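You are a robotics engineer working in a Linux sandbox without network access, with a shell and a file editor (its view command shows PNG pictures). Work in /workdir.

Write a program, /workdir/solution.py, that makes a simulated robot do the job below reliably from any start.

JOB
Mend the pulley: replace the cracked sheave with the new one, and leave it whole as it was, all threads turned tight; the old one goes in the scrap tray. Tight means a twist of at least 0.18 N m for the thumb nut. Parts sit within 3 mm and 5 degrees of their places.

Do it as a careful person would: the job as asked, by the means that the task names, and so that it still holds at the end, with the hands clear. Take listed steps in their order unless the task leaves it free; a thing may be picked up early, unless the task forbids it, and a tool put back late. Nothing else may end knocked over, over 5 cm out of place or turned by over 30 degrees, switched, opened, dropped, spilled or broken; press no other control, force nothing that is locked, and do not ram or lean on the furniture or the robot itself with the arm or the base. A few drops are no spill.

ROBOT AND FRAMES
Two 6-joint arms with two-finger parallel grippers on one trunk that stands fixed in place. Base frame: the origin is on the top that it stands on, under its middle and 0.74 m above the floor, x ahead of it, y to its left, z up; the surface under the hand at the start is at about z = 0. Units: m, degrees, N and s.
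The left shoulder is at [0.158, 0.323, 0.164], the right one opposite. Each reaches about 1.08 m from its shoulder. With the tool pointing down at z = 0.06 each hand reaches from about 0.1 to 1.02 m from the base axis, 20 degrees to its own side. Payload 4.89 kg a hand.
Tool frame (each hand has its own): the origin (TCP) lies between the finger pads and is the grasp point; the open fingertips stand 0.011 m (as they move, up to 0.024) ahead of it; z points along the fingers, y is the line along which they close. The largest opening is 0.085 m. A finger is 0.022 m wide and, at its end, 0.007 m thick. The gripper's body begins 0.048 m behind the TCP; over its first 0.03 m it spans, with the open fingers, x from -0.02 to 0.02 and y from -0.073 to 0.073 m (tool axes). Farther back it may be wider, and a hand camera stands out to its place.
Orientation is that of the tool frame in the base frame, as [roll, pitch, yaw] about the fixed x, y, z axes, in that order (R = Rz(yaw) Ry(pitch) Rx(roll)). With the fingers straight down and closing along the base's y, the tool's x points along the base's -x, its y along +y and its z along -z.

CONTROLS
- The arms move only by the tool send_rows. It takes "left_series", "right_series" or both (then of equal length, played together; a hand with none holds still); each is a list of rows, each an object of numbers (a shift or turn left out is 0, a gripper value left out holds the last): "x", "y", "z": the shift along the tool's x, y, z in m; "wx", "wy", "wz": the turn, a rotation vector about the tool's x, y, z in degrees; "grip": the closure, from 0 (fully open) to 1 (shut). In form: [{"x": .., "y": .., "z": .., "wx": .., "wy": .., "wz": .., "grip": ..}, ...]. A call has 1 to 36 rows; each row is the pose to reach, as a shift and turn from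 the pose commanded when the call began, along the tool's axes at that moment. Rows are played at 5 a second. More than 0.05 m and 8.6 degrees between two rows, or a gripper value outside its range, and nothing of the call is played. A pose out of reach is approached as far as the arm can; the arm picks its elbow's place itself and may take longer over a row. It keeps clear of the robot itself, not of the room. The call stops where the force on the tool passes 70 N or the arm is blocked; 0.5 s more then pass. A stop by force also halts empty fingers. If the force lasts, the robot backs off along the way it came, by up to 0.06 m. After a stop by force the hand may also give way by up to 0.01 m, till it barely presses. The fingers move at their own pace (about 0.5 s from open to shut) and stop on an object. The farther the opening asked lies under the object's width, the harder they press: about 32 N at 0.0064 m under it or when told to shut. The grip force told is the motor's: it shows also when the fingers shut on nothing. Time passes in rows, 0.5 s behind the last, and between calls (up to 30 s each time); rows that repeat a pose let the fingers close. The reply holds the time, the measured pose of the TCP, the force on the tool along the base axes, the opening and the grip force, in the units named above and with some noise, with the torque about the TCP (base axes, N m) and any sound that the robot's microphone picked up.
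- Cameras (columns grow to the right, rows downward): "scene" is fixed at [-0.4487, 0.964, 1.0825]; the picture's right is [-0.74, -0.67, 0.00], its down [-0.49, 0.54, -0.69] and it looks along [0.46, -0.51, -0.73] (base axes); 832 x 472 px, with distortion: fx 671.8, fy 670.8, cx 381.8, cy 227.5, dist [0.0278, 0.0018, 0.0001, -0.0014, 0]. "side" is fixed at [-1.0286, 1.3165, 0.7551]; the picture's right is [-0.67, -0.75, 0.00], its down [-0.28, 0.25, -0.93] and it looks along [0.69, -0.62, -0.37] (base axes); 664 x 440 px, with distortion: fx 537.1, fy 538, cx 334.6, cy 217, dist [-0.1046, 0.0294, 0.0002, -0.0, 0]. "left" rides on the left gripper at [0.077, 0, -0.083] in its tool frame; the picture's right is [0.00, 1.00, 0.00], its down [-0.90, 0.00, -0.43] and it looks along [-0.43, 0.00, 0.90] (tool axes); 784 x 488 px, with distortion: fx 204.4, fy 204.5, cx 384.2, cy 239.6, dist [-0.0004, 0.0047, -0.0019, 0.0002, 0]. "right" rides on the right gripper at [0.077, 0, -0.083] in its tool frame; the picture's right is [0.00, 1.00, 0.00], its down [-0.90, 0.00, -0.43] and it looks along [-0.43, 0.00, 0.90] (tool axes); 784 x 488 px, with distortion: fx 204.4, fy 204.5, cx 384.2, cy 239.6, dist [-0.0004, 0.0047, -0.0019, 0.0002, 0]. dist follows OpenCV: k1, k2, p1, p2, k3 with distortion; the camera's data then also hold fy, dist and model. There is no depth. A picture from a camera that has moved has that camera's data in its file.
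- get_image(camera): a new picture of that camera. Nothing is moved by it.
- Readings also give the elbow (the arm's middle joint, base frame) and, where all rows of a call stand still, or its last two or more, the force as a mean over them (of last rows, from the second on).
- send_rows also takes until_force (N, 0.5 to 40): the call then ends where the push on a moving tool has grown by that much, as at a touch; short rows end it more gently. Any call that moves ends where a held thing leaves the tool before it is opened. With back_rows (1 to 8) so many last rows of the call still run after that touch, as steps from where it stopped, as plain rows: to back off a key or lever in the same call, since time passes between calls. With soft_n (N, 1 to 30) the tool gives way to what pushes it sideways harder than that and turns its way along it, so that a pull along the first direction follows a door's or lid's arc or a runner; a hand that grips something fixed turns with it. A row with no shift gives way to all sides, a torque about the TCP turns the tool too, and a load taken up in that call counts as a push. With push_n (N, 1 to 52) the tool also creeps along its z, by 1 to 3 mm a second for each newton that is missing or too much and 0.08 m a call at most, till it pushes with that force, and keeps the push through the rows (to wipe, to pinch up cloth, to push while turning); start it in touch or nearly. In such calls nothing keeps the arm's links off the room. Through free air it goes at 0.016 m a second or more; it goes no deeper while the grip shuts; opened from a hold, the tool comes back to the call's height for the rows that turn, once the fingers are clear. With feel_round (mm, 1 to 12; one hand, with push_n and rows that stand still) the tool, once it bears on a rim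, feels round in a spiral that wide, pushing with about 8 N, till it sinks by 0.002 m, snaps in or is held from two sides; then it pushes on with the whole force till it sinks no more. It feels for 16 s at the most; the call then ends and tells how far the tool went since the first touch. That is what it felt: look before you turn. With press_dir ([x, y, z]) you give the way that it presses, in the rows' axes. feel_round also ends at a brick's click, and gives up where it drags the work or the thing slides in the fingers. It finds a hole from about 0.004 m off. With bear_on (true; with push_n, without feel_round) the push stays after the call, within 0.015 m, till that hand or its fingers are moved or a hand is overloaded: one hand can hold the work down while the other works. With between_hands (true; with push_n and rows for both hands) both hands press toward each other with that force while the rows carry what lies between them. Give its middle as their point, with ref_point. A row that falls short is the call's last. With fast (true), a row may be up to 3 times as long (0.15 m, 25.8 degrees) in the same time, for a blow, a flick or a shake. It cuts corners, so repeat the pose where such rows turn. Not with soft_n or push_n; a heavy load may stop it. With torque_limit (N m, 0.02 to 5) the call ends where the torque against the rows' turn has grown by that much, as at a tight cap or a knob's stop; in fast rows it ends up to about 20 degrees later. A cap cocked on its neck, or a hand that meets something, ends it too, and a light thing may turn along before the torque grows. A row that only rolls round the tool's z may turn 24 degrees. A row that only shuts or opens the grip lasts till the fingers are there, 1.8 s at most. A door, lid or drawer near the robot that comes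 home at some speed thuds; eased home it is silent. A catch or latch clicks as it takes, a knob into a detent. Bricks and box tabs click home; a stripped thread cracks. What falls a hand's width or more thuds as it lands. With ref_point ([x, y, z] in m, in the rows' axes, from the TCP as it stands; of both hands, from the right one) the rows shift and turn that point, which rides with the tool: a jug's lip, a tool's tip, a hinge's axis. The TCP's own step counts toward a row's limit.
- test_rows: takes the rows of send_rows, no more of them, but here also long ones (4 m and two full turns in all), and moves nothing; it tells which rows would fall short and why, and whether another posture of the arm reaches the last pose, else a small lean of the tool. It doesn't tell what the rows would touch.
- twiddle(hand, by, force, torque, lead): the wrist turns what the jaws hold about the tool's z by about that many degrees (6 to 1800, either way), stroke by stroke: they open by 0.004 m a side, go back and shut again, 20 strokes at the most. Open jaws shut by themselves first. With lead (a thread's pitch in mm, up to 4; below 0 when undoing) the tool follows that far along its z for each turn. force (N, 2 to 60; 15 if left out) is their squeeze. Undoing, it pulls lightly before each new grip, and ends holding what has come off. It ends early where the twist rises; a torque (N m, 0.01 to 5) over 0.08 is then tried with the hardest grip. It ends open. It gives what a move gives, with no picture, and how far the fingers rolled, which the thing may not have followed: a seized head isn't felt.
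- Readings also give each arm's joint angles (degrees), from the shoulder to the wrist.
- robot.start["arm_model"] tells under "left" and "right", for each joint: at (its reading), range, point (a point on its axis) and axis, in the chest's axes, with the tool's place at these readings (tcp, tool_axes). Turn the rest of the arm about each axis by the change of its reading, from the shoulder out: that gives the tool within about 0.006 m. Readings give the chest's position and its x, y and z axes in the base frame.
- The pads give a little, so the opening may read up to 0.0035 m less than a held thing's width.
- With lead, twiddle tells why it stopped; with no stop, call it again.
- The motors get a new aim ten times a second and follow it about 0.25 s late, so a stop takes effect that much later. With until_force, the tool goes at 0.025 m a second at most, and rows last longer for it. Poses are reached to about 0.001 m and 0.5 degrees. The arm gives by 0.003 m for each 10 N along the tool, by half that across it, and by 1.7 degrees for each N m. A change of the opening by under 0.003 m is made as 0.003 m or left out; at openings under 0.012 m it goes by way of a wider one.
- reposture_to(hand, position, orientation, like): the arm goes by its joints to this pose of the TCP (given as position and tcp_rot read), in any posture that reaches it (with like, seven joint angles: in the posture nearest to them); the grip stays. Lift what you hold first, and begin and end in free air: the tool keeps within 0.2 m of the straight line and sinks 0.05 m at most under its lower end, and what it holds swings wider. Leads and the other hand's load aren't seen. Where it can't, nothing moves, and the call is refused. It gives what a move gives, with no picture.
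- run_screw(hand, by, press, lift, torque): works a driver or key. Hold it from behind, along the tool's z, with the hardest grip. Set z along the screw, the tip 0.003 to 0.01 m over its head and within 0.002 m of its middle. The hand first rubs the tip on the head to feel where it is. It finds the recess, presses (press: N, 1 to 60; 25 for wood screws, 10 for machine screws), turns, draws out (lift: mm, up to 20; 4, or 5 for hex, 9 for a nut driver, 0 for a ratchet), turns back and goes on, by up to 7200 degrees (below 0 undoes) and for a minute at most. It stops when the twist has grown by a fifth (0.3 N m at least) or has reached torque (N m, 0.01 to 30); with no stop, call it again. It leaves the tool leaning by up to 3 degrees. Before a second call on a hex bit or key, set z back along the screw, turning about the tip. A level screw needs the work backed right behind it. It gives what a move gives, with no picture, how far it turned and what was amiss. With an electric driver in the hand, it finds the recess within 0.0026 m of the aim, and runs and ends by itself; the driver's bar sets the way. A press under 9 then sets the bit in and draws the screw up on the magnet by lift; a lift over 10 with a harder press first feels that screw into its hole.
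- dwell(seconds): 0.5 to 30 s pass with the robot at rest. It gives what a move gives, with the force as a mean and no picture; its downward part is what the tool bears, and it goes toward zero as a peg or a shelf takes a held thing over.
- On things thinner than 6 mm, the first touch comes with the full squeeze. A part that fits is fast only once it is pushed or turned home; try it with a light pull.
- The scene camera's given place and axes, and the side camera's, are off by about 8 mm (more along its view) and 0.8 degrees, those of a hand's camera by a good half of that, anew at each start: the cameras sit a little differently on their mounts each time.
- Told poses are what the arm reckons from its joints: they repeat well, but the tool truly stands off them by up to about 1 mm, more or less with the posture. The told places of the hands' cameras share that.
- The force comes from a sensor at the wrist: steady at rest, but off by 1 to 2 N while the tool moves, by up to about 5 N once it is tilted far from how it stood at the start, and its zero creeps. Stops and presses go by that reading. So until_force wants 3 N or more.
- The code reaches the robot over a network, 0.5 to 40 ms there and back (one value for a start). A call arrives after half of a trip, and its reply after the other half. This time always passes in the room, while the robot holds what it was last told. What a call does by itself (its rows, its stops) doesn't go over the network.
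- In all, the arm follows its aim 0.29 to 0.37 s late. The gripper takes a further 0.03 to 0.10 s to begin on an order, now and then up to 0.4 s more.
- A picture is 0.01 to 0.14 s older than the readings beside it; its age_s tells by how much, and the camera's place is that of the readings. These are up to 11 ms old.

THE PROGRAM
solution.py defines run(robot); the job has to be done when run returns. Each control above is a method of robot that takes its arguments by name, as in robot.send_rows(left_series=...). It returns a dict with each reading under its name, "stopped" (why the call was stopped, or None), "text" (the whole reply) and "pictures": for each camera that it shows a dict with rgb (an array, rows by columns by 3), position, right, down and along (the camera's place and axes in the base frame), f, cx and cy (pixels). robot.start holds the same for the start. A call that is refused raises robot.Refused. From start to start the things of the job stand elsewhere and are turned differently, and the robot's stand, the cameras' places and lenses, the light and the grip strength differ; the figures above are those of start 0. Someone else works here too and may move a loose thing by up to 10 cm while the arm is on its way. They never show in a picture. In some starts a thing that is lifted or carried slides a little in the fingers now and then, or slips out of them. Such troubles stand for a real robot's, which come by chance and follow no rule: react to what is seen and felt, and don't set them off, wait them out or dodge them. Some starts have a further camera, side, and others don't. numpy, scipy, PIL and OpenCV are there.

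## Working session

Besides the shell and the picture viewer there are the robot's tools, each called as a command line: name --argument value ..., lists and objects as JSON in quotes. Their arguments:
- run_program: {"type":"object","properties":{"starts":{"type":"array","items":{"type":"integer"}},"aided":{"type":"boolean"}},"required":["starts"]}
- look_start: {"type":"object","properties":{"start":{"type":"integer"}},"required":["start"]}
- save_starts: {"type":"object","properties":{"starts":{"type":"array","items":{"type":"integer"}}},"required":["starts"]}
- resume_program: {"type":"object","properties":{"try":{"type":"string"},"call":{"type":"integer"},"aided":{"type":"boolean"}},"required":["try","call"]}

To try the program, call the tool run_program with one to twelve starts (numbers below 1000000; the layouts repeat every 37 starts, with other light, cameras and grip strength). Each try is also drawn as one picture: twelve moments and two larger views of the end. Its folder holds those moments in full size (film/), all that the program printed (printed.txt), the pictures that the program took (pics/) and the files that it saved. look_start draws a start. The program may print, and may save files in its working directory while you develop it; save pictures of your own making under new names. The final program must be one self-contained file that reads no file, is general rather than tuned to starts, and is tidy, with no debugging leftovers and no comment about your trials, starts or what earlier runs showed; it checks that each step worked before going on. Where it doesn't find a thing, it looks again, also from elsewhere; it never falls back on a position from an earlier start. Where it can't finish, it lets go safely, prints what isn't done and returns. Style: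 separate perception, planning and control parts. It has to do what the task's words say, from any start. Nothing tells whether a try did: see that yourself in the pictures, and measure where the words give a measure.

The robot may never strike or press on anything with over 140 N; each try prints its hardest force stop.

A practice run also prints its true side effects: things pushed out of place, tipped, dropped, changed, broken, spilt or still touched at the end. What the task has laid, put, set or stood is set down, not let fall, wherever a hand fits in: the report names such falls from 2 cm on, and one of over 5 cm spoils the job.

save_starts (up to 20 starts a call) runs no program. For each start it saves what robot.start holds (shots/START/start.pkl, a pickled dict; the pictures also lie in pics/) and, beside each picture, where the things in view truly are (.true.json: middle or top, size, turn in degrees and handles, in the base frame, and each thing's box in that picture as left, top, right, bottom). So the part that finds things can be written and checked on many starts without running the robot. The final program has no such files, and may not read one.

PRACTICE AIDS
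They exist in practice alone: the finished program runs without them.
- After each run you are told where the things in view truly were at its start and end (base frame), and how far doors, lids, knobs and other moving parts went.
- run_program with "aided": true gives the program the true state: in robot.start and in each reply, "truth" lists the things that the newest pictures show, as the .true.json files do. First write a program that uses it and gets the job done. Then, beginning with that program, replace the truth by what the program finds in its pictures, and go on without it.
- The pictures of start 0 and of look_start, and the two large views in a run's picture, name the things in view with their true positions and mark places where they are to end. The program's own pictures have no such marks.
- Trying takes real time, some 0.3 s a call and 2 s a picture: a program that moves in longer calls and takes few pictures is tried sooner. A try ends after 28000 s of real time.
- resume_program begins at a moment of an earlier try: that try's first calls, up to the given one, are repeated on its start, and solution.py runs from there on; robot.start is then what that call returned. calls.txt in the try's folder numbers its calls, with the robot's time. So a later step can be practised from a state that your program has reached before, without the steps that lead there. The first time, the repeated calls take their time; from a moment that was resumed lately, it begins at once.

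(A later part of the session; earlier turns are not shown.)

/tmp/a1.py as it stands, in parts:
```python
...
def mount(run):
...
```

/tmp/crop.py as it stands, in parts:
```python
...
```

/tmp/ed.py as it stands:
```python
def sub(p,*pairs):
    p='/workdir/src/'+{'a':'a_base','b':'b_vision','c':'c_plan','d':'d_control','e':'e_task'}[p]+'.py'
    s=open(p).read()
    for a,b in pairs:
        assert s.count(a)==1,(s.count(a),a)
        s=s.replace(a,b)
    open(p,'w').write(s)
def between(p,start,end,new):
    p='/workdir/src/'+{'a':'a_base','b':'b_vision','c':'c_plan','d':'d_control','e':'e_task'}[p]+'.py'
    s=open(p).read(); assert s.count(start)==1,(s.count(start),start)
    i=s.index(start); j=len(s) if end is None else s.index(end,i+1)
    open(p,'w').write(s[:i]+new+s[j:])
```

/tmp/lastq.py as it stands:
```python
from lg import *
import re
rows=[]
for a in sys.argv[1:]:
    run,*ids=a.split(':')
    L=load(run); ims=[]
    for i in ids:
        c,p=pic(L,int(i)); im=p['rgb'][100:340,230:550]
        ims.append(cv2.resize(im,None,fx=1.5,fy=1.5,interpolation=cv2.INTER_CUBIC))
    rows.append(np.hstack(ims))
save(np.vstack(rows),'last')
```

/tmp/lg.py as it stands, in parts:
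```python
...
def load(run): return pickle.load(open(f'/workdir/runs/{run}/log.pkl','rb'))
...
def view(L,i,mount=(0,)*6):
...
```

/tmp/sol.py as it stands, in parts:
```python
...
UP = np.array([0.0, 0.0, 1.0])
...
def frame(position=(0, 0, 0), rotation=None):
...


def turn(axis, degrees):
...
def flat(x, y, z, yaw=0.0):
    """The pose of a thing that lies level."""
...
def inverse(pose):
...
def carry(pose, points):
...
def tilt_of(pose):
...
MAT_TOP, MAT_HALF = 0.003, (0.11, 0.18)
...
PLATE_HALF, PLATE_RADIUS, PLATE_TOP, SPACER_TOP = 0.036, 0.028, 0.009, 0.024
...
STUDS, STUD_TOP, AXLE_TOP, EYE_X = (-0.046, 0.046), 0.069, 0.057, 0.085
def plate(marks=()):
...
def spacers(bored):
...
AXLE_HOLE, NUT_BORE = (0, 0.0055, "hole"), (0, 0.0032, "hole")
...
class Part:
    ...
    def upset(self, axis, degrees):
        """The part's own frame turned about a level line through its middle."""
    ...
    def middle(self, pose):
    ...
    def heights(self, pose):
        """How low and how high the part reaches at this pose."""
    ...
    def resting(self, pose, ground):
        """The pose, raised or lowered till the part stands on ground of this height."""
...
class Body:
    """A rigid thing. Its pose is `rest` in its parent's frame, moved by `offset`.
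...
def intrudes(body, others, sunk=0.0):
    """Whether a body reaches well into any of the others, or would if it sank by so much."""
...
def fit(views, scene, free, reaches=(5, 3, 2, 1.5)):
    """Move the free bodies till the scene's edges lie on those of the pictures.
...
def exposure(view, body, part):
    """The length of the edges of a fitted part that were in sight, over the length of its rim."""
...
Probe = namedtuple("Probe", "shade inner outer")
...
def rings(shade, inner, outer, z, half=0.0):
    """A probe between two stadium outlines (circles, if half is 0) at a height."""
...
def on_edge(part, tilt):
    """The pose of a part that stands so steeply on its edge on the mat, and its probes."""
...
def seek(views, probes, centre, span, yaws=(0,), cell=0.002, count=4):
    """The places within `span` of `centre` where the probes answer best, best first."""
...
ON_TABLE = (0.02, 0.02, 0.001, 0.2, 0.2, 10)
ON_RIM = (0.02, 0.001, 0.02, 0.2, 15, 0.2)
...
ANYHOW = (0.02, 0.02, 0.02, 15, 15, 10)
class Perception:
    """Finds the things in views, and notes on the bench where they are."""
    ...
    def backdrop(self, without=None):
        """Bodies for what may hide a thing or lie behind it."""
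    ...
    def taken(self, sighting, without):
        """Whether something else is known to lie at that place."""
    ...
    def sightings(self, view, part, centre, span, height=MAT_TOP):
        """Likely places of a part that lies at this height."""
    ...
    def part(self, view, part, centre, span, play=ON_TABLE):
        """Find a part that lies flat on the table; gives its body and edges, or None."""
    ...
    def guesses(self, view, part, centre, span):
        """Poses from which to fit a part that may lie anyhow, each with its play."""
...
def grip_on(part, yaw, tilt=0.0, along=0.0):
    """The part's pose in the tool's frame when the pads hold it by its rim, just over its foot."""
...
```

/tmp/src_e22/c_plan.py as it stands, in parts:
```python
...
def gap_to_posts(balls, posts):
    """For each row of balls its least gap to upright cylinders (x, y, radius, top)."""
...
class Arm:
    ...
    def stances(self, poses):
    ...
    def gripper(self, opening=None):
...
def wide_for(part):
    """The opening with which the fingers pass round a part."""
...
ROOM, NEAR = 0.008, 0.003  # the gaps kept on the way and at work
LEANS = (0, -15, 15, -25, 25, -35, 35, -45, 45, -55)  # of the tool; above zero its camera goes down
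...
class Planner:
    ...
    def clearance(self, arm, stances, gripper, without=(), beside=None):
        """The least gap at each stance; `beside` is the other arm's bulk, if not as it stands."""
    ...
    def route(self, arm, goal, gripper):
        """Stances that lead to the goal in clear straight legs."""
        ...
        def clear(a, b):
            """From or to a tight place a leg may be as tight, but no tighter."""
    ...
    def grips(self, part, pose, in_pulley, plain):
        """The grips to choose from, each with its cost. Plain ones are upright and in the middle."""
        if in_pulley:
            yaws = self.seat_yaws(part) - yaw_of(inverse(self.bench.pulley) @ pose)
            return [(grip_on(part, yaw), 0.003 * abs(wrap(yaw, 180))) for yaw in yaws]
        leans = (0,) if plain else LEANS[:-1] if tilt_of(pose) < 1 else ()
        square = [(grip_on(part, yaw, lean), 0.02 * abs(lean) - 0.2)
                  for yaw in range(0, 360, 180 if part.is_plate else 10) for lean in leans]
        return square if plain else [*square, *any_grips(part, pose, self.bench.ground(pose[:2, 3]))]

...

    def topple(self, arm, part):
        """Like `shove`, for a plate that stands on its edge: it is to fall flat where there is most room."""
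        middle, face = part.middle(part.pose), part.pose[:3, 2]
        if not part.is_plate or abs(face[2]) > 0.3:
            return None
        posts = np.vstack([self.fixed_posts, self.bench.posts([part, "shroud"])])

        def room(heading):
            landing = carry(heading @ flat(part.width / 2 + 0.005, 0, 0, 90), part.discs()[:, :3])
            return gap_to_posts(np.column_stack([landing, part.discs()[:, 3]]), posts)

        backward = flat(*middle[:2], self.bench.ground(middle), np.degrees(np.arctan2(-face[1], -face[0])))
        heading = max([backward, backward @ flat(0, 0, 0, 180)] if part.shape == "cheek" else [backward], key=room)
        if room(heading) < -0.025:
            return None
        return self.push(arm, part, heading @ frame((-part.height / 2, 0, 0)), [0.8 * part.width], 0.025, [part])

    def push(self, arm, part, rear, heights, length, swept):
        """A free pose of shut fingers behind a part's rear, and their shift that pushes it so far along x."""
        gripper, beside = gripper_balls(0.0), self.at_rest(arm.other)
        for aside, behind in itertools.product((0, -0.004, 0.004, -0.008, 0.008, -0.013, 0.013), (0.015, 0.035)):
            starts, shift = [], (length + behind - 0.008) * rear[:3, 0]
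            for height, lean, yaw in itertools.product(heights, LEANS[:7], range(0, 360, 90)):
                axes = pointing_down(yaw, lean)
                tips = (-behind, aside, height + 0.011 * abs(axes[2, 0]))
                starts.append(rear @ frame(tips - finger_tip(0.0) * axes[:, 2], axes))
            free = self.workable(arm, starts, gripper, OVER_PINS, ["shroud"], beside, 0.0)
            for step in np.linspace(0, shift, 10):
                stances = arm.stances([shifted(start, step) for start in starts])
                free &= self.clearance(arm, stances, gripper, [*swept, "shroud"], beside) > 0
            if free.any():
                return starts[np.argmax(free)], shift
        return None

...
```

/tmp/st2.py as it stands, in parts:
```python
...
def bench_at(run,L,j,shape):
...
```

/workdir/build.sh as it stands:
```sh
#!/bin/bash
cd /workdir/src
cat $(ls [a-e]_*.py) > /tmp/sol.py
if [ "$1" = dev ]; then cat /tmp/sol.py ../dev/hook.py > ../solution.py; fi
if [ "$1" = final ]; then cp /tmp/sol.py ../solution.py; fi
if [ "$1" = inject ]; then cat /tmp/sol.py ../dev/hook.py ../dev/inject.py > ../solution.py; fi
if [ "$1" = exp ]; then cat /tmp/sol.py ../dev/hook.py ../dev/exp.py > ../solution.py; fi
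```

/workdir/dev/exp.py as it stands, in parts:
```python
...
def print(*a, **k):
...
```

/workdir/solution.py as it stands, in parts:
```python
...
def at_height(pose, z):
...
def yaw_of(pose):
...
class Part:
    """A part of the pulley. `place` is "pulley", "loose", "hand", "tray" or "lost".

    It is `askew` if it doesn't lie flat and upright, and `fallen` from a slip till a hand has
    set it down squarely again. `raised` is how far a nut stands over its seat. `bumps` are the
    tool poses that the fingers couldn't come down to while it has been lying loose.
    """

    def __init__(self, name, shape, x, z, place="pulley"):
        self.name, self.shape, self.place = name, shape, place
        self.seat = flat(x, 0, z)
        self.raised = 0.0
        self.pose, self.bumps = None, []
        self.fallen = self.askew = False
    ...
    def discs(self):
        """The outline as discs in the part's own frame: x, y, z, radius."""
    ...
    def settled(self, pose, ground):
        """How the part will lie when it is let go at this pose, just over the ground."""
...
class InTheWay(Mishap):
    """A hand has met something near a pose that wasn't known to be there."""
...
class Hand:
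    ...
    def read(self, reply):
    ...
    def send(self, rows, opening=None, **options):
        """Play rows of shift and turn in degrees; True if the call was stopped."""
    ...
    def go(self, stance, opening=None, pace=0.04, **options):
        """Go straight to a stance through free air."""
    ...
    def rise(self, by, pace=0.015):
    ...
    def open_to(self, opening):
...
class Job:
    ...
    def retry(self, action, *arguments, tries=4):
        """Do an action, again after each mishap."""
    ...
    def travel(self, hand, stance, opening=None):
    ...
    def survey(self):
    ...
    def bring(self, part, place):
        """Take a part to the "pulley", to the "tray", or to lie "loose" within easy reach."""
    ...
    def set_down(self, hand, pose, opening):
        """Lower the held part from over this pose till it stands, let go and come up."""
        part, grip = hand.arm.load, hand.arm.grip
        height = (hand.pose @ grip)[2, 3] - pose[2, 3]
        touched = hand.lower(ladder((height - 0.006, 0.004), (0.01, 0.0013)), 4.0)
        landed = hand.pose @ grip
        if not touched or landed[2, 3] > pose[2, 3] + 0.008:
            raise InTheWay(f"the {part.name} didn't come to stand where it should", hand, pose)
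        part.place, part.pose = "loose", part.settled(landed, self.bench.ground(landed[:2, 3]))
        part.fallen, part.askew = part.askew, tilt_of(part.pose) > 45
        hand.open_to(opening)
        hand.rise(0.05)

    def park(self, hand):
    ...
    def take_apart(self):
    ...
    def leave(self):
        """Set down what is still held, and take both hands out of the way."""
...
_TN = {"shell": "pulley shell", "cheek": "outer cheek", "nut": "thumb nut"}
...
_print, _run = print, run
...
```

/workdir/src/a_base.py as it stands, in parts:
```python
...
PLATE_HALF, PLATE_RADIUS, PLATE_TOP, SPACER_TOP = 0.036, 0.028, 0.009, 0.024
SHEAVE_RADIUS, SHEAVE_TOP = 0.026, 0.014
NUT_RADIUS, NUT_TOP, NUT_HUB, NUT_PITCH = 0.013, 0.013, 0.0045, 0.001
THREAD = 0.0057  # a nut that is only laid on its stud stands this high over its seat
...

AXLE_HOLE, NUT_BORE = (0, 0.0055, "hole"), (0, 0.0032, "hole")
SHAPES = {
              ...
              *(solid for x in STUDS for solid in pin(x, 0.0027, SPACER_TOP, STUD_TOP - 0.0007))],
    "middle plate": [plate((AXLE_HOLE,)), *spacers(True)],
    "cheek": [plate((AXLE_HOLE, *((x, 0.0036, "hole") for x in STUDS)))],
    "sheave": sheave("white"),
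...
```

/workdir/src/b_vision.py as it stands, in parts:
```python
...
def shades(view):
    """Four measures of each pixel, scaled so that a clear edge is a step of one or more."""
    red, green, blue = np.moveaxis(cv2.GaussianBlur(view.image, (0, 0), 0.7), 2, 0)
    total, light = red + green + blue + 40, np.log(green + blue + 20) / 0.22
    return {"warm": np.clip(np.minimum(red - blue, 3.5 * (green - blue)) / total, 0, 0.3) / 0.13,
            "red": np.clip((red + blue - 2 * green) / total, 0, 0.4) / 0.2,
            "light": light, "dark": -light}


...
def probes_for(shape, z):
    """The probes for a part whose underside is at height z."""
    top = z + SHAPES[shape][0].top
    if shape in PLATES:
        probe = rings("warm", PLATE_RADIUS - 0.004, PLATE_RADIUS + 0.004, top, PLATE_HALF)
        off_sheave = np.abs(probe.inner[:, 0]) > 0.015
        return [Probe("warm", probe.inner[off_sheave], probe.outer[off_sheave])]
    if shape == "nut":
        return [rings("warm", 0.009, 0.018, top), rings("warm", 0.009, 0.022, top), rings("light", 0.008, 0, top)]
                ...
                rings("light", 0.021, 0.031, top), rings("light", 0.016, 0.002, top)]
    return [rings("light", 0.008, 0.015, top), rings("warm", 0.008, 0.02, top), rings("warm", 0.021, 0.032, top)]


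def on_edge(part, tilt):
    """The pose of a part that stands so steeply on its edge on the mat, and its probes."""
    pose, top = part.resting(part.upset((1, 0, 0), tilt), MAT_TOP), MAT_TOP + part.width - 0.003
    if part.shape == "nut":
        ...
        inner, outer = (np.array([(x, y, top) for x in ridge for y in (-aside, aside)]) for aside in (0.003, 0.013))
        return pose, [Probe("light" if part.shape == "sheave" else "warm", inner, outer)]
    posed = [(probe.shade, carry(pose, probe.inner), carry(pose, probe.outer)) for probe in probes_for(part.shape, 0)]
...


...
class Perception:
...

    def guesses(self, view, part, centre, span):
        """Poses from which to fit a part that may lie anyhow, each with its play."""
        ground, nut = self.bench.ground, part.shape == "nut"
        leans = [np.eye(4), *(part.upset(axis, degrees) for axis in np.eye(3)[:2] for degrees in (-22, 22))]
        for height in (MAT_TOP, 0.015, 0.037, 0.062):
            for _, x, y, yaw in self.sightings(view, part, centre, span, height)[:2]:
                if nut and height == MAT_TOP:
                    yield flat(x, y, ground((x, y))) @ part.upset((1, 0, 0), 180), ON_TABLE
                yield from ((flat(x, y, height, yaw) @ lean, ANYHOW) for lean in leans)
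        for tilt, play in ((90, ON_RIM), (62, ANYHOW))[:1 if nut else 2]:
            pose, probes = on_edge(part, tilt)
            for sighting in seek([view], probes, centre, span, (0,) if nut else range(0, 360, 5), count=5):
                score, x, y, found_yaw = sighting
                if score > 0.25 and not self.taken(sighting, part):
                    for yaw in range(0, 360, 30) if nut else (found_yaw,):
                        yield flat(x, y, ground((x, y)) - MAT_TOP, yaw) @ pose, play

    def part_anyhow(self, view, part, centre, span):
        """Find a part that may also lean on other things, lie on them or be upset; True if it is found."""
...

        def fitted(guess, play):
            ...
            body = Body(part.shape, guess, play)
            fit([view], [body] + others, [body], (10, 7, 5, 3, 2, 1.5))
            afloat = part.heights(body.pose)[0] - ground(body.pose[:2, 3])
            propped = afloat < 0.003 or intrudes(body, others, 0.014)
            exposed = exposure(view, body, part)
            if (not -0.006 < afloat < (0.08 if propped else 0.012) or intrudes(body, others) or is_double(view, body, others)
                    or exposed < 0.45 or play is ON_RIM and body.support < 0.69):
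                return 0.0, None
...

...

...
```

```bash
cd /tmp; cat > e23.py <<'E'
from ed import *
sub('b',
('''    """Four measures of each pixel, scaled so that a clear edge is a step of one or more."""''',
 '''    """Measures of each pixel, scaled so that a clear edge is a step of one or more."""'''),
('''            "light": light, "dark": -light}''',
 '''            "yellow": np.clip((2 * green - red - blue) / total, 0, 0.05) / 0.035,
            "light": light, "dark": -light}'''),
('''    return [rings("light", 0.008, 0.015, top), rings("warm", 0.008, 0.02, top), rings("warm", 0.021, 0.032, top)]''',
 '''    return [rings("light", 0.008, 0.015, top), rings("yellow", 0.014, 0.036, top), rings("yellow", 0.021, 0.032, top)]'''),
('''        return pose, [Probe("light" if part.shape == "sheave" else "warm", inner, outer)]''',
 '''        return pose, [Probe({"sheave": "light", "cracked sheave": "yellow"}.get(part.shape, "warm"), inner, outer)]'''),
)
between('b','    def guesses(self','    def part_anyhow','''    def guesses(self, view, part, centre, span):
        """Poses from which to fit a part that may lie anyhow, each with its play."""
        ground, nut, spaced = self.bench.ground, part.shape == "nut", part.shape == "middle plate"
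        leans = [np.eye(4), *(part.upset(axis, degrees) for axis in np.eye(3)[:2] for degrees in (-22, 22))]
        for height in (MAT_TOP, 0.015, 0.037, 0.062):
            for _, x, y, yaw in self.sightings(view, part, centre, span, height)[:2]:
                if nut and height == MAT_TOP or spaced and height == 0.015:
                    yield flat(x, y, ground((x, y)), yaw) @ part.upset((1, 0, 0), 180), ON_TABLE
                yield from ((flat(x, y, height, yaw) @ lean, ANYHOW) for lean in leans)
        for tilt, play in [(90, ON_RIM)] + [(62, ANYHOW)] * (not nut) + [(ON_SPACERS, ANYHOW)] * spaced:
            pose, probes = on_edge(part, tilt)
            for sighting in seek([view], probes, centre, span, (0,) if nut else range(0, 360, 5), count=5):
                score, x, y, found_yaw = sighting
                if score > 0.25 and not self.taken(sighting, part):
                    for yaw in range(0, 360, 30) if nut else (found_yaw,):
                        yield flat(x, y, ground((x, y)) - MAT_TOP, yaw) @ pose, play

''')
sub('a',('''SHEAVE_RADIUS, SHEAVE_TOP = 0.026, 0.014
''','''ON_SPACERS = 137  # the tilt at which the middle plate lies on an edge and its spacers
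SHEAVE_RADIUS, SHEAVE_TOP = 0.026, 0.014
'''))
E
python e23.py; cd /workdir; ./build.sh; cd /tmp; (python st2.py 'cracked sheave' 0 $(ls /workdir/runs | grep -E '^02[1-7]') > /tmp/c0.txt 2>&1 &) ; python st2.py 'middle plate' 0 026_start7 027_start1 027_start30 027_start12 027_start22 021_start24 2>&1 | awk 'NF>1'; sleep 20; awk 'NF>1' /tmp/c0.txt; python /tmp/lastq.py 026_start7:209:211:213 027_start1:173:177:205 021_start33:196:196:196 
```

```text
026_start7 209:--/12 211:--/12 213:!169/12:14* 215:12/12:1 217:!165/12:14
027_start1 173:130/130:2* 175:130/130:2* 177:130/130:2* 179:131/130:2* 181:130/130:2* 188:129/130:1 196:!45/136:14 205:!44/136:14 215:--/137 217:136/137:1
027_start30 196:--/96 198:95/96:3 206:180/174:3 215:180/178:1 217:180/178:2 219:180/178:2
027_start12 176:49/49:1 184:!180/0:14 186:!180/0:14 193:!180/0:13 195:!180/0:14 243:0/3:2 251:0/3:2 253:0/3:2
027_start22 257:16/16:1 259:15/16:2 266:17/16:2 268:16/16:1
021_start24 152:!180/0:14 154:!180/0:14 162:!180/0:14 164:!180/0:14 213:7/7:1 215:6/7:2 236:31/31:1
021_start26 166:36/36:1 168:35/36:2 178:0/0:1 186:0/0:1 188:0/0:1 195:0/0:0 197:0/0:1
021_start33 196:--/0
021_start34 186:!15/0:12*
027_start13 223:--/90 225:--/90 227:--/90 229:--/90 231:--/90
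027_start37 253:30/34:2* 255:29/34:3* 257:--/146 259:!23/34:1* 261:--/146
```

View /tmp/v/last.png

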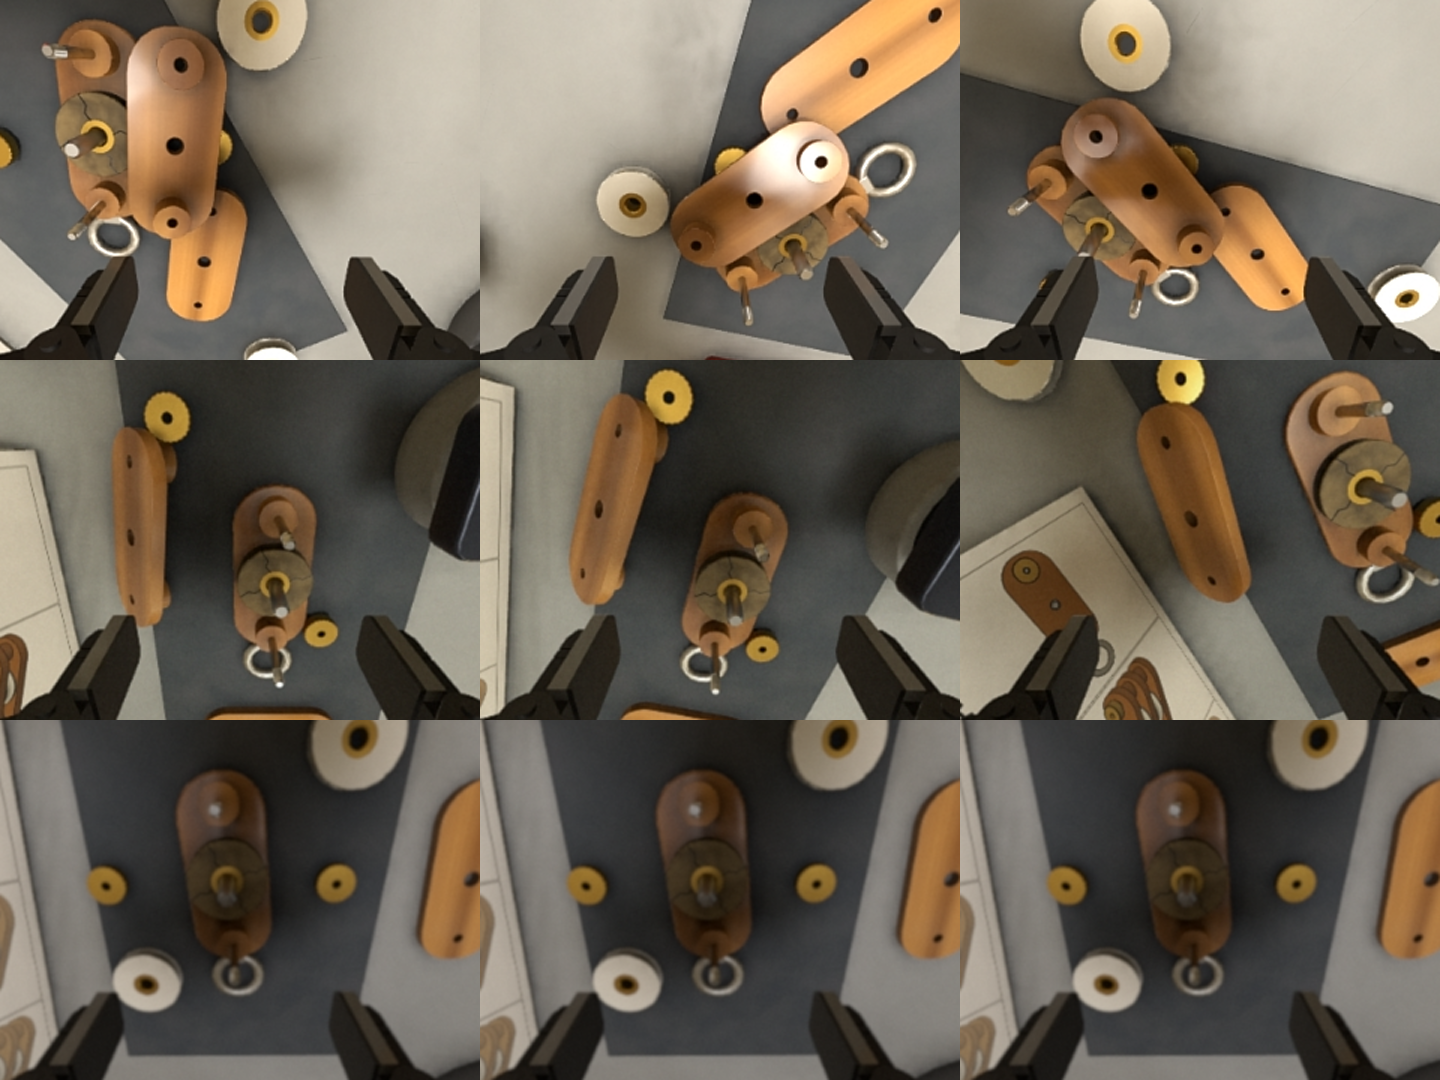

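```bash
cd /tmp; cat > e24.py <<'E'
from ed import *
sub('a',
('''AXLE_HOLE, NUT_BORE = (0, 0.0055, "hole"), (0, 0.0032, "hole")''',
 '''PLATE_HOLES, NUT_BORE = ((0, 0.0055, "hole"), *((x, 0.0036, "hole") for x in STUDS)), (0, 0.0032, "hole")'''),
('''    "middle plate": [plate((AXLE_HOLE,)), *spacers(True)],
    "cheek": [plate((AXLE_HOLE, *((x, 0.0036, "hole") for x in STUDS)))],''',
 '''    "middle plate": [plate(PLATE_HOLES), *spacers(True)],
    "cheek": [plate(PLATE_HOLES)],'''))
between('b','    def guesses(self','    def part_anyhow','''    def guesses(self, view, part, centre, span):
        """Poses from which to fit a part that may lie anyhow, each with its play."""
        ground, nut = self.bench.ground, part.shape == "nut"
        leans = [np.eye(4), *(part.upset(axis, degrees) for axis in np.eye(3)[:2] for degrees in (-22, 22))]
        for height in (MAT_TOP, 0.015, 0.037, 0.062):
            for _, x, y, yaw in self.sightings(view, part, centre, span, height)[:2]:
                if nut and height == MAT_TOP:
                    yield flat(x, y, ground((x, y))) @ part.upset((1, 0, 0), 180), ON_TABLE
                yield from ((flat(x, y, height, yaw) @ lean, ANYHOW) for lean in leans)
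        steep = [(90, MAT_TOP, ON_RIM)] + [(62, MAT_TOP, ANYHOW)] * (not nut)
        steep += [(ON_SPACERS, MAT_TOP, ANYHOW)] * (part.shape == "middle plate")
        steep += [(90, MAT_TOP + PLATE_TOP, ANYHOW)] * (part.shape == "cracked sheave")
        for tilt, height, play in steep:
            pose, probes = on_edge(part, tilt, height)
            for sighting in seek([view], probes, centre, span, (0,) if nut else range(0, 360, 5), count=5):
                score, x, y, found_yaw = sighting
                if score > 0.25 and (height > MAT_TOP or not self.taken(sighting, part)):
                    for yaw in range(0, 360, 30) if nut else (found_yaw,):
                        yield flat(x, y, ground((x, y)) - MAT_TOP, yaw) @ pose, play

''')
sub('b',
('''def on_edge(part, tilt):
    """The pose of a part that stands so steeply on its edge on the mat, and its probes."""
    pose, top = part.resting(part.upset((1, 0, 0), tilt), MAT_TOP), MAT_TOP + part.width - 0.003''',
'''def on_edge(part, tilt, height):
    """The pose of a part that stands so steeply on its edge at this height, and its probes."""
    pose, top = part.resting(part.upset((1, 0, 0), tilt), height), height + part.width - 0.003'''),
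('''            fit([view], [body] + others, [body], (10, 7, 5, 3, 2, 1.5))
''','''            fit([view], [body] + others, [body], (10, 7, 5, 3, 2, 1.5))
            if part.shape == "middle plate" and body.support > 0.4:
                other_way_up = Body(part.shape, body.pose @ frame(PLATE_TOP * UP, turn("x", 180)), play)
                fit([view], [other_way_up] + others, [other_way_up], (1.5,))
                body = max(body, other_way_up, key=lambda body: body.support)
'''))
E
python e24.py; cd /workdir; ./build.sh; cd /tmp; (python st2.py 'cracked sheave' 0 $(ls /workdir/runs | grep -E '^02[1-7]') > /tmp/c0.txt 2>&1 &) ; python st2.py 'middle plate' 0 026_start7 027_start1 027_start30 027_start12 027_start22 021_start24 021_start33 026_start12 2>&1 | awk 'NF>1'; sleep 10; awk 'NF>1' /tmp/c0.txt
```

```text
026_start7 209:--/12 211:--/12 213:--/12 215:12/12:1 217:--/12*
027_start1 173:130/130:2* 175:130/130:2* 177:130/130:2* 179:131/130:2* 181:130/130:2* 188:129/130:1 196:136/136:1 205:136/136:1 215:--/137 217:136/137:1
027_start30 196:--/96 198:95/96:3 206:171/174:2 215:176/178:2 217:178/178:1 219:178/178:1
027_start12 176:49/49:1 184:0/0:1 186:0/0:2 193:0/0:1 195:0/0:1 243:0/3:2 251:0/3:2 253:0/3:2
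027_start22 257:16/16:1 259:15/16:2 266:17/16:2 268:16/16:1
021_start24 152:2/0:2 154:1/0:2 162:2/0:1 164:1/0:1 213:7/7:1 215:6/7:2 236:31/31:1
021_start33 162:1/0:1 164:1/0:1 173:1/0:1 175:1/0:1
026_start12 240:10/10:1 242:10/10:2 253:11/11:2 255:11/11:1 267:11/11:2 269:11/11:1
021_start26 166:36/36:1 168:35/36:2 178:0/0:1 186:0/0:1 188:0/0:1 195:0/0:0 197:0/0:1
021_start33 196:--/0
021_start34 186:!15/0:12*
027_start13 223:--/90 225:84/90:1* 227:--/90 229:--/90 231:--/90
027_start37 253:30/34:2* 255:29/34:3* 257:--/146 259:!23/34:1* 261:--/146
```

```bash
cd /tmp; cat > dg.py <<'E'
from st2 import *
shape=sys.argv[1]
for a in sys.argv[2:]:
    run,*ids=a.split(':'); L=load(run)
    for j in map(int,ids):
        b,p,t=bench_at(run,L,j,shape); P=Perception(b); v=view(L,j,mount(run)); others=P.backdrop(p); out=[]
        for g,play in P.guesses(v,p,p.pose[:2,3],.12):
            body=Body(shape,g,play); fit([v],[body]+others,[body],(10,7,5,3,2,1.5))
            e=1e3*np.linalg.norm(p.middle(body.pose)-t['centre'])
            out.append((round(e,1),round(tilt_of(body.pose)),round(body.support,2),round(exposure(v,body,p),2),round(1e3*(p.heights(body.pose)[0]-.003)),'I'*intrudes(body,others),'P'*intrudes(body,others,.014),round(1e3*np.linalg.norm(p.middle(g)-t['centre']))))
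        print(run,j,np.round(carry(inverse(b.pulley),t['centre'])*1e3),t['tilt'],' '.join(str(tuple(x.item() if hasattr(x,'item') else x for x in o)).replace(' ','') for o in sorted(out)[:3]))
E
python dg.py 'cracked sheave' 027_start13:223:227:229:231 027_start37:257:261 021_start34:186 021_start33:196; python dg.py 'middle plate' 026_start7:209:211:213:217 027_start30:196
```

```text
027_start13 223 [-17.   3.  35.] 90 (2.8,48,0.39,1.09,13,'','P',17) (3.5,57,0.44,1.09,7,'','P',9) (6.6,21,0.23,1.13,25,'','',7)
027_start13 227 [-17.   3.  35.] 90 (4.7,26,0.35,1.13,20,'','',16) (5.7,11,0.39,1.1,20,'','P',8) (5.9,6,0.37,1.14,20,'','P',8)
027_start13 229 [-17.   3.  35.] 90 (3.6,88,0.59,1.39,6,'','P',7) (3.9,41,0.2,1.09,9,'','P',6) (7.5,35,0.33,1.1,8,'','P',18)
027_start13 231 [-17.   3.  35.] 90 (9.1,85,0.29,1.28,4,'','P',24) (9.3,90,0.69,0.48,0,'I','P',19) (10.8,90,0.56,0.54,0,'I','P',10)
027_start37 257 [-39.  28.  21.] 146 (1.5,9,0.37,1.41,8,'I','P',1) (3.6,29,0.27,1.01,1,'','P',13) (3.8,34,0.31,1.04,1,'I','P',25)
027_start37 261 [-39.  28.  21.] 146 (5.5,27,0.61,1.18,6,'','P',10) (5.6,34,0.37,1.01,0,'I','P',15) (7.1,28,0.29,0.94,-1,'I','P',25)
021_start34 186 [-0.  0. 16.] 0 (3.5,2,0.62,1.05,12,'','P',3) (11.7,15,0.63,1.08,14,'','P',26) (19.9,86,0.06,0.71,8,'','P',24)
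021_start33 196 [-1.  1. 16.] 0 (2.2,11,0.54,0.9,5,'','P',4) (8.3,33,0.37,0.94,2,'','P',20) (17.2,59,0.3,0.72,-4,'I','P',21)
026_start7 209 [-0. 50. 29.] 12 (12.6,121,0.41,0.99,-6,'I','P',14) (25.2,19,0.15,0.84,32,'','',41) (25.3,90,0.1,0.52,0,'I','P',28)
026_start7 211 [-0. 50. 29.] 12 (18.4,54,0.36,0.95,-12,'I','P',7) (21.5,23,0.31,0.73,17,'','P',22) (22.1,90,0.13,0.92,0,'I','P',46)
026_start7 213 [-0. 50. 29.] 12 (11.9,38,0.34,0.72,5,'','P',18) (14.9,118,0.51,0.76,-18,'I','P',14) (15.7,90,0.07,0.94,0,'I','P',22)
026_start7 217 [-0. 50. 29.] 12 (11.9,50,0.45,1.08,-21,'','P',0) (16.0,30,0.33,0.85,-5,'I','P',22) (18.0,90,0.2,0.66,0,'I','P',26)
027_start30 196 [-71. -46.  28.] 96 (3.1,90,0.62,1.08,0,'','',7) (7.1,24,0.03,1.27,-8,'I','P',15) (11.5,90,0.56,1.1,0,'','',14)
```

```bash
cd /tmp; cat > e25.py <<'E'
from ed import *
between('c','    def topple(self','    def push(self','''    def topple(self, arm, part):
        """Like `shove`, for a plate on its edge or its spacers: it is to fall flat where there is most room.

        The farther over it lies, the more the fingers rise as they push, to roll it up by its edge.
        """
        middle, face = part.middle(part.pose), part.pose[:3, 2]
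        if not part.is_plate or face[2] > 0.3:
            return None
        posts, over = np.vstack([self.fixed_posts, self.bench.posts([part, "shroud"])]), face[2] ** 2

        def room(heading):
            landing = carry(heading @ flat(0.033 + 0.04 * over, 0, 0, 90), part.discs()[:, :3])
            return gap_to_posts(np.column_stack([landing, part.discs()[:, 3]]), posts)

        headings = [flat(*middle[:2], self.bench.ground(middle), yaw_of(part.pose) + side) for side in (-90, 90)]
        for heading in sorted(headings, key=room, reverse=True):
            if room(heading) > -0.025 and (part.shape == "cheek" or heading[:3, 0] @ face < 0.3):
                rear = heading @ frame((-part.height / 2 - 0.016 * over, 0, 0))
                if plan := self.push(arm, part, rear, [0.045 - 0.042 * over], 0.025 + 0.06 * over, [part], 0.045 * over):
                    return plan
        return None

''')
sub('c',
('''    def push(self, arm, part, rear, heights, length, swept):''','''    def push(self, arm, part, rear, heights, length, swept, rise=0.0):'''),
('''(length + behind - 0.008) * rear[:3, 0]''','''(length + behind - 0.008) * rear[:3, 0] + rise * UP'''),
('''        leans = (0,) if plain else LEANS[:-1] if tilt_of(pose) < 1 else ()
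''','''        if part.is_plate and tilt_of(pose) > 120:
            return []
        leans = (0,) if plain else LEANS[:-1] if tilt_of(pose) < 1 else ()
'''))
sub('e',
('''        """Lower the held part from over this pose till it stands, let go and come up."""
''','''        """Lower the held part from over this pose till it stands, let go and come up.

        If it meets the ground amiss time and again, it isn't held as was thought, and has to be sought afresh.
        """
'''),
('''        if not touched or landed[2, 3] > pose[2, 3] + 0.008:
            raise InTheWay(f"the {part.name} didn't come to stand where it should", hand, pose)
        part.place, part.pose = "loose", part.settled(landed, self.bench.ground(landed[:2, 3]))
        part.fallen, part.askew = part.askew, tilt_of(part.pose) > 45
        hand.open_to(opening)
        hand.rise(0.05)
''','''        amiss = not touched or landed[2, 3] > pose[2, 3] + 0.008
        part.bumps += [hand.pose] * amiss
        if not amiss or len(part.bumps) > 2:
            part.place, part.pose = "lost" if amiss else "loose", part.settled(landed, self.bench.ground(landed[:2, 3]))
            part.fallen, part.askew, part.bumps = part.askew or amiss, tilt_of(part.pose) > 45, []
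            hand.open_to(opening)
            hand.rise(0.05)
        if amiss:
            raise InTheWay(f"the {part.name} didn't come to stand where it should", hand, pose)
'''))
sub('a',('''    tool poses that the fingers couldn't come down to while it has been lying loose.''',
'''    tool poses at which the hand was stopped since the part was last taken up or let go.'''))
E
python e25.py; cd /workdir; grep -n "bumps" src/*.py | cut -c1-150
cat > dev/exp.py <<'E'


# ---- dev experiment: throw parts down and recover them ----
import random as _random
_R = _random.Random(int(abs(time.time()) * 1000) % 100000)
def _true(part):
    c = [t for t in _TRUTH[0] if t["name"] == _TN.get(part.shape, part.shape)]
    return min(c, key=lambda t: np.linalg.norm(np.array(t["centre"][:2]) - part.pose[:2, 3])) if c else {}
def _throw(job, part):
    hand, b = job.right, job.bench
    job.take(part)
    for _ in range(3000):
        if part.shape == "middle plate":
            where = b.pulley @ flat(_R.uniform(-.1, .1), _R.choice((-1, 1)) * _R.uniform(.07, .14), 0, _R.uniform(0, 360))
            pose = at_height(where, _R.uniform(.06, .13)) @ part.upset((1, 0, 0), _R.choice((-1, 1)) * _R.uniform(95, 110))
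        else:
            pose = at_height(b.pulley @ flat(_R.uniform(-.05, .05), _R.choice((-1, 1)) * _R.uniform(.01, .04), 0, _R.uniform(0, 360)), .095)
        tool = pose @ inverse(hand.arm.grip); st = hand.arm.stances(tool)
        if job.planner.clearance(hand.arm, st, hand.arm.gripper(wide_for(part)))[0] > ROOM and job.planner.route(hand.arm, st[0], hand.arm.gripper()) is not None: break
    else: _print("no throw")
    job.travel(hand, st[0])
    hand.send(np.zeros((1, 6)), 0.085)
def _exp(robot):
    job = Job(robot); b = job.bench
    _take, _shove, log = job.take, job.shove, []
    def take(part):
        _take(part); log.append("take(%d/%d)" % (tilt_of(part.pose), _true(part).get("tilt", -1)))
    def shove(part):
        top = any(job.planner.topple(h.arm, part) for h in job.hands)
        log.append("%s(%d/%d)" % ("topple" if top else "shove", tilt_of(part.pose), _true(part).get("tilt", -1))); _shove(part)
    job.take, job.shove = take, shove
    def trial(part):
        try:
            job.retry(_throw, job, part, tries=1)
        except Trouble: pass
        log.clear(); n = _N[0]
        try:
            job.bring(part, "loose"); ok = "ok"
        except Trouble as t: ok = "FAIL " + str(t)
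        t = _true(part)
        _print(n, part.name[:9], *log, ok, "tilt", t.get("tilt"))
        return ok == "ok"
    job.survey(); job.take_apart()
    if all(trial(b.layers[1]) for _ in range(_MIDDLE)):
        all(trial(b.layers[0]) for _ in range(_CRACKED))
    job.leave()
_run = _exp; _MIDDLE, _CRACKED = 3, 3
_p0 = print
def print(*a, **k):
    _print("##", *a, file=_T, flush=True) if "file" not in k else _print(*a, **k)
    if "file" not in k and "slipped" not in a[0]: _print(*a)
E
./build.sh exp; python -c "import ast;ast.parse(open('solution.py').read())"; sed -n 44,149p src/c_plan.py | sed -n 20,75p
```

```text
src/a_base.py:154:    set it down squarely again. `raised` is how far a nut stands over its seat. `bumps` are the
src/a_base.py:162:        self.pose, self.bumps = None, []
src/c_plan.py:413:        for bump in part.bumps:
src/e_task.py:356:            part.bumps += [pose] * (part.place == "loose")
src/e_task.py:375:        part.place, part.raised, part.bumps = "hand", 0.0, []
src/e_task.py:388:        part.bumps += [hand.pose] * amiss
src/e_task.py:389:        if not amiss or len(part.bumps) > 2:
src/e_task.py:391:            part.fallen, part.askew, part.bumps = part.askew or amiss, tilt_of(part.pose) > 45, []
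        self.stance = self.opening = self.load = self.grip = self.other = None
        self.caution = 0.0

    def solve(self, stances):
        """The elbow-up posture for each stance. Its slack is how far it is inside the joints' ranges."""
        stances = np.atleast_2d(stances)
        z = np.column_stack([stances[:, 3:5], -np.sqrt(1 - (stances[:, 3:5] ** 2).sum(1))])
        centre = stances[:, :3] - self.TOOL * z
        out = centre - self.shoulder
        radius = np.maximum(np.hypot(out[:, 0], out[:, 1]), self.OFFSET)
        heading = np.arctan2(out[:, 1], out[:, 0]) - self.side * np.arcsin(self.OFFSET / radius)
        ahead = np.column_stack([np.cos(heading), np.sin(heading), 0 * heading])
        lateral = self.side * np.cross(UP, ahead)
        link = self.side * np.cross(z, lateral)
        link /= np.linalg.norm(link, axis=1, keepdims=True)
        knee = centre - self.LINK * link
        wrist = knee - self.OFFSET * lateral
        forth, rise = ((wrist - self.shoulder) * ahead).sum(1), wrist[:, 2] - self.shoulder[2]
        bend = np.arccos(np.clip((forth ** 2 + rise ** 2 - self.UPPER ** 2 - self.FORE ** 2)
                                 / (2 * self.UPPER * self.FORE), -1, 1))
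        lean = np.arctan2(forth, rise) - np.arctan2(self.FORE * np.sin(bend), self.UPPER + self.FORE * np.cos(bend))
        elbow = self.shoulder + self.UPPER * (np.sin(lean)[:, None] * ahead + np.cos(lean)[:, None] * UP)
        nod = lean + bend + np.arctan2(link[:, 2], (link * ahead).sum(1))
        joints = np.degrees([self.side * heading, lean, bend, nod, np.arccos((z * lateral).sum(1))]).T
        joints = np.column_stack([wrap(joints[:, 0]), joints[:, 1:], stances[:, 5]])
        slack = np.minimum(joints - self.LOWEST, self.HIGHEST - joints).min(1)
        slack = np.minimum(slack, 1000 * (radius - self.OFFSET - 0.03))

        roll = np.radians(self.side * stances[:, 5:])
        x = -np.cos(roll) * link - np.sin(roll) * np.cross(z, link)
        tool = np.tile(np.eye(4), (len(stances), 1, 1))
        tool[:, :3] = np.stack([x, np.cross(z, x), z, stances[:, :3]], -1)
        trunk = np.hstack([beads(self.shoulder - 0.1 * UP + 0 * z, self.shoulder + 0.02 * UP, 0.066, 4),
                           beads(self.shoulder + 0.05 * lateral, self.shoulder + 0.155 * lateral, 0.063, 4),
                           beads(self.shoulder + 0.138 * lateral, elbow + 0.138 * lateral, 0.057, 11),
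                           beads(elbow + 0.155 * lateral, elbow, 0.065, 4)])
        joints_of_wrist = np.hstack([beads(wrist - 0.015 * lateral, knee, 0.048, 4),
                                     beads(knee - 0.015 * link, centre, 0.048, 4),
                                     beads(centre - 0.02 * z, centre + 0.12 * z, 0.045, 5)])
        return Posture(tool, joints, slack, trunk, beads(elbow, wrist, 0.046, 11), joints_of_wrist)

    def stances(self, poses):
        poses = np.reshape(poses, (-1, 4, 4))
        stances = np.column_stack([poses[:, :3, 3], poses[:, :2, 2], np.zeros(len(poses))])
        unrolled = self.solve(stances).tool
        x, y = ((poses[:, :3, 0] * unrolled[:, :3, axis]).sum(1) for axis in (0, 1))
        stances[:, 5] = self.side * np.degrees(np.arctan2(y, x))
        return stances

    def pose(self, stance):
        return self.solve(stance).tool[0]

    def gripper(self, opening=None):
        return gripper_balls(self.opening if opening is None else opening, self.load, self.grip)

    @staticmethod
```

```bash
cd /workdir; python - <<'E'
s=open('dev/exp.py').read()
i=s.index('def _throw'); j=s.index('def _exp')
s=s[:i]+'''def _throw(job, part):
    hand, b = job.right, job.bench
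    mode = _R.choice("AB") if part.shape == "middle plate" else "C"
    if mode == "A":
        job.planner.grips = lambda part, *a: [(grip_on(part, yaw, lean), 0.0) for yaw in (0, 180) for lean in (45, -45)]
    try: job.take(part)
    finally: job.planner.__dict__.pop("grips", None)
    for _ in range(3000):
        sign = _R.choice((-1, 1))
        where = b.pulley @ flat(_R.uniform(-.1, .1), _R.choice((-1, 1)) * _R.uniform(.07, .14), 0, _R.uniform(0, 360))
        if mode == "A": pose = at_height(where, _R.uniform(.075, .11)) @ part.upset((0, 1, 0), sign * 118)
        elif mode == "B": pose = at_height(where, _R.uniform(.14, .16)) @ part.upset((1, 0, 0), sign * 80)
        else: pose = at_height(b.pulley @ flat(_R.uniform(-.05, .05), _R.choice((-1, 1)) * _R.uniform(.01, .04), 0, _R.uniform(0, 360)), .095)
        tool = pose @ inverse(hand.arm.grip); st = hand.arm.stances(tool)
        if tool[2, 2] > -0.1: continue
        if job.planner.clearance(hand.arm, st, hand.arm.gripper(wide_for(part)))[0] > ROOM + .015 * (mode == "B") and job.planner.route(hand.arm, st[0], hand.arm.gripper()) is not None: break
    else: _print("no throw"); return
    job.travel(hand, st[0])
    if mode == "B":
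        back = hand.aim
        hand.play([pose @ part.upset((1, 0, 0), sign * a) @ inverse(hand.arm.grip) for a in (8, 16, 24)])
        load = hand.arm.load; hand.arm.load = None
        hand.send(np.zeros((1, 6)), 0.085)
        hand.play([pose @ part.upset((1, 0, 0), sign * a) @ inverse(hand.arm.grip) for a in (16, 8, 0)])
        hand.arm.load = load
    hand.send(np.zeros((1, 6)), 0.085)
'''+s[j:]
open('dev/exp.py','w').write(s)
E
./build.sh exp
```

```text
(no output)
```

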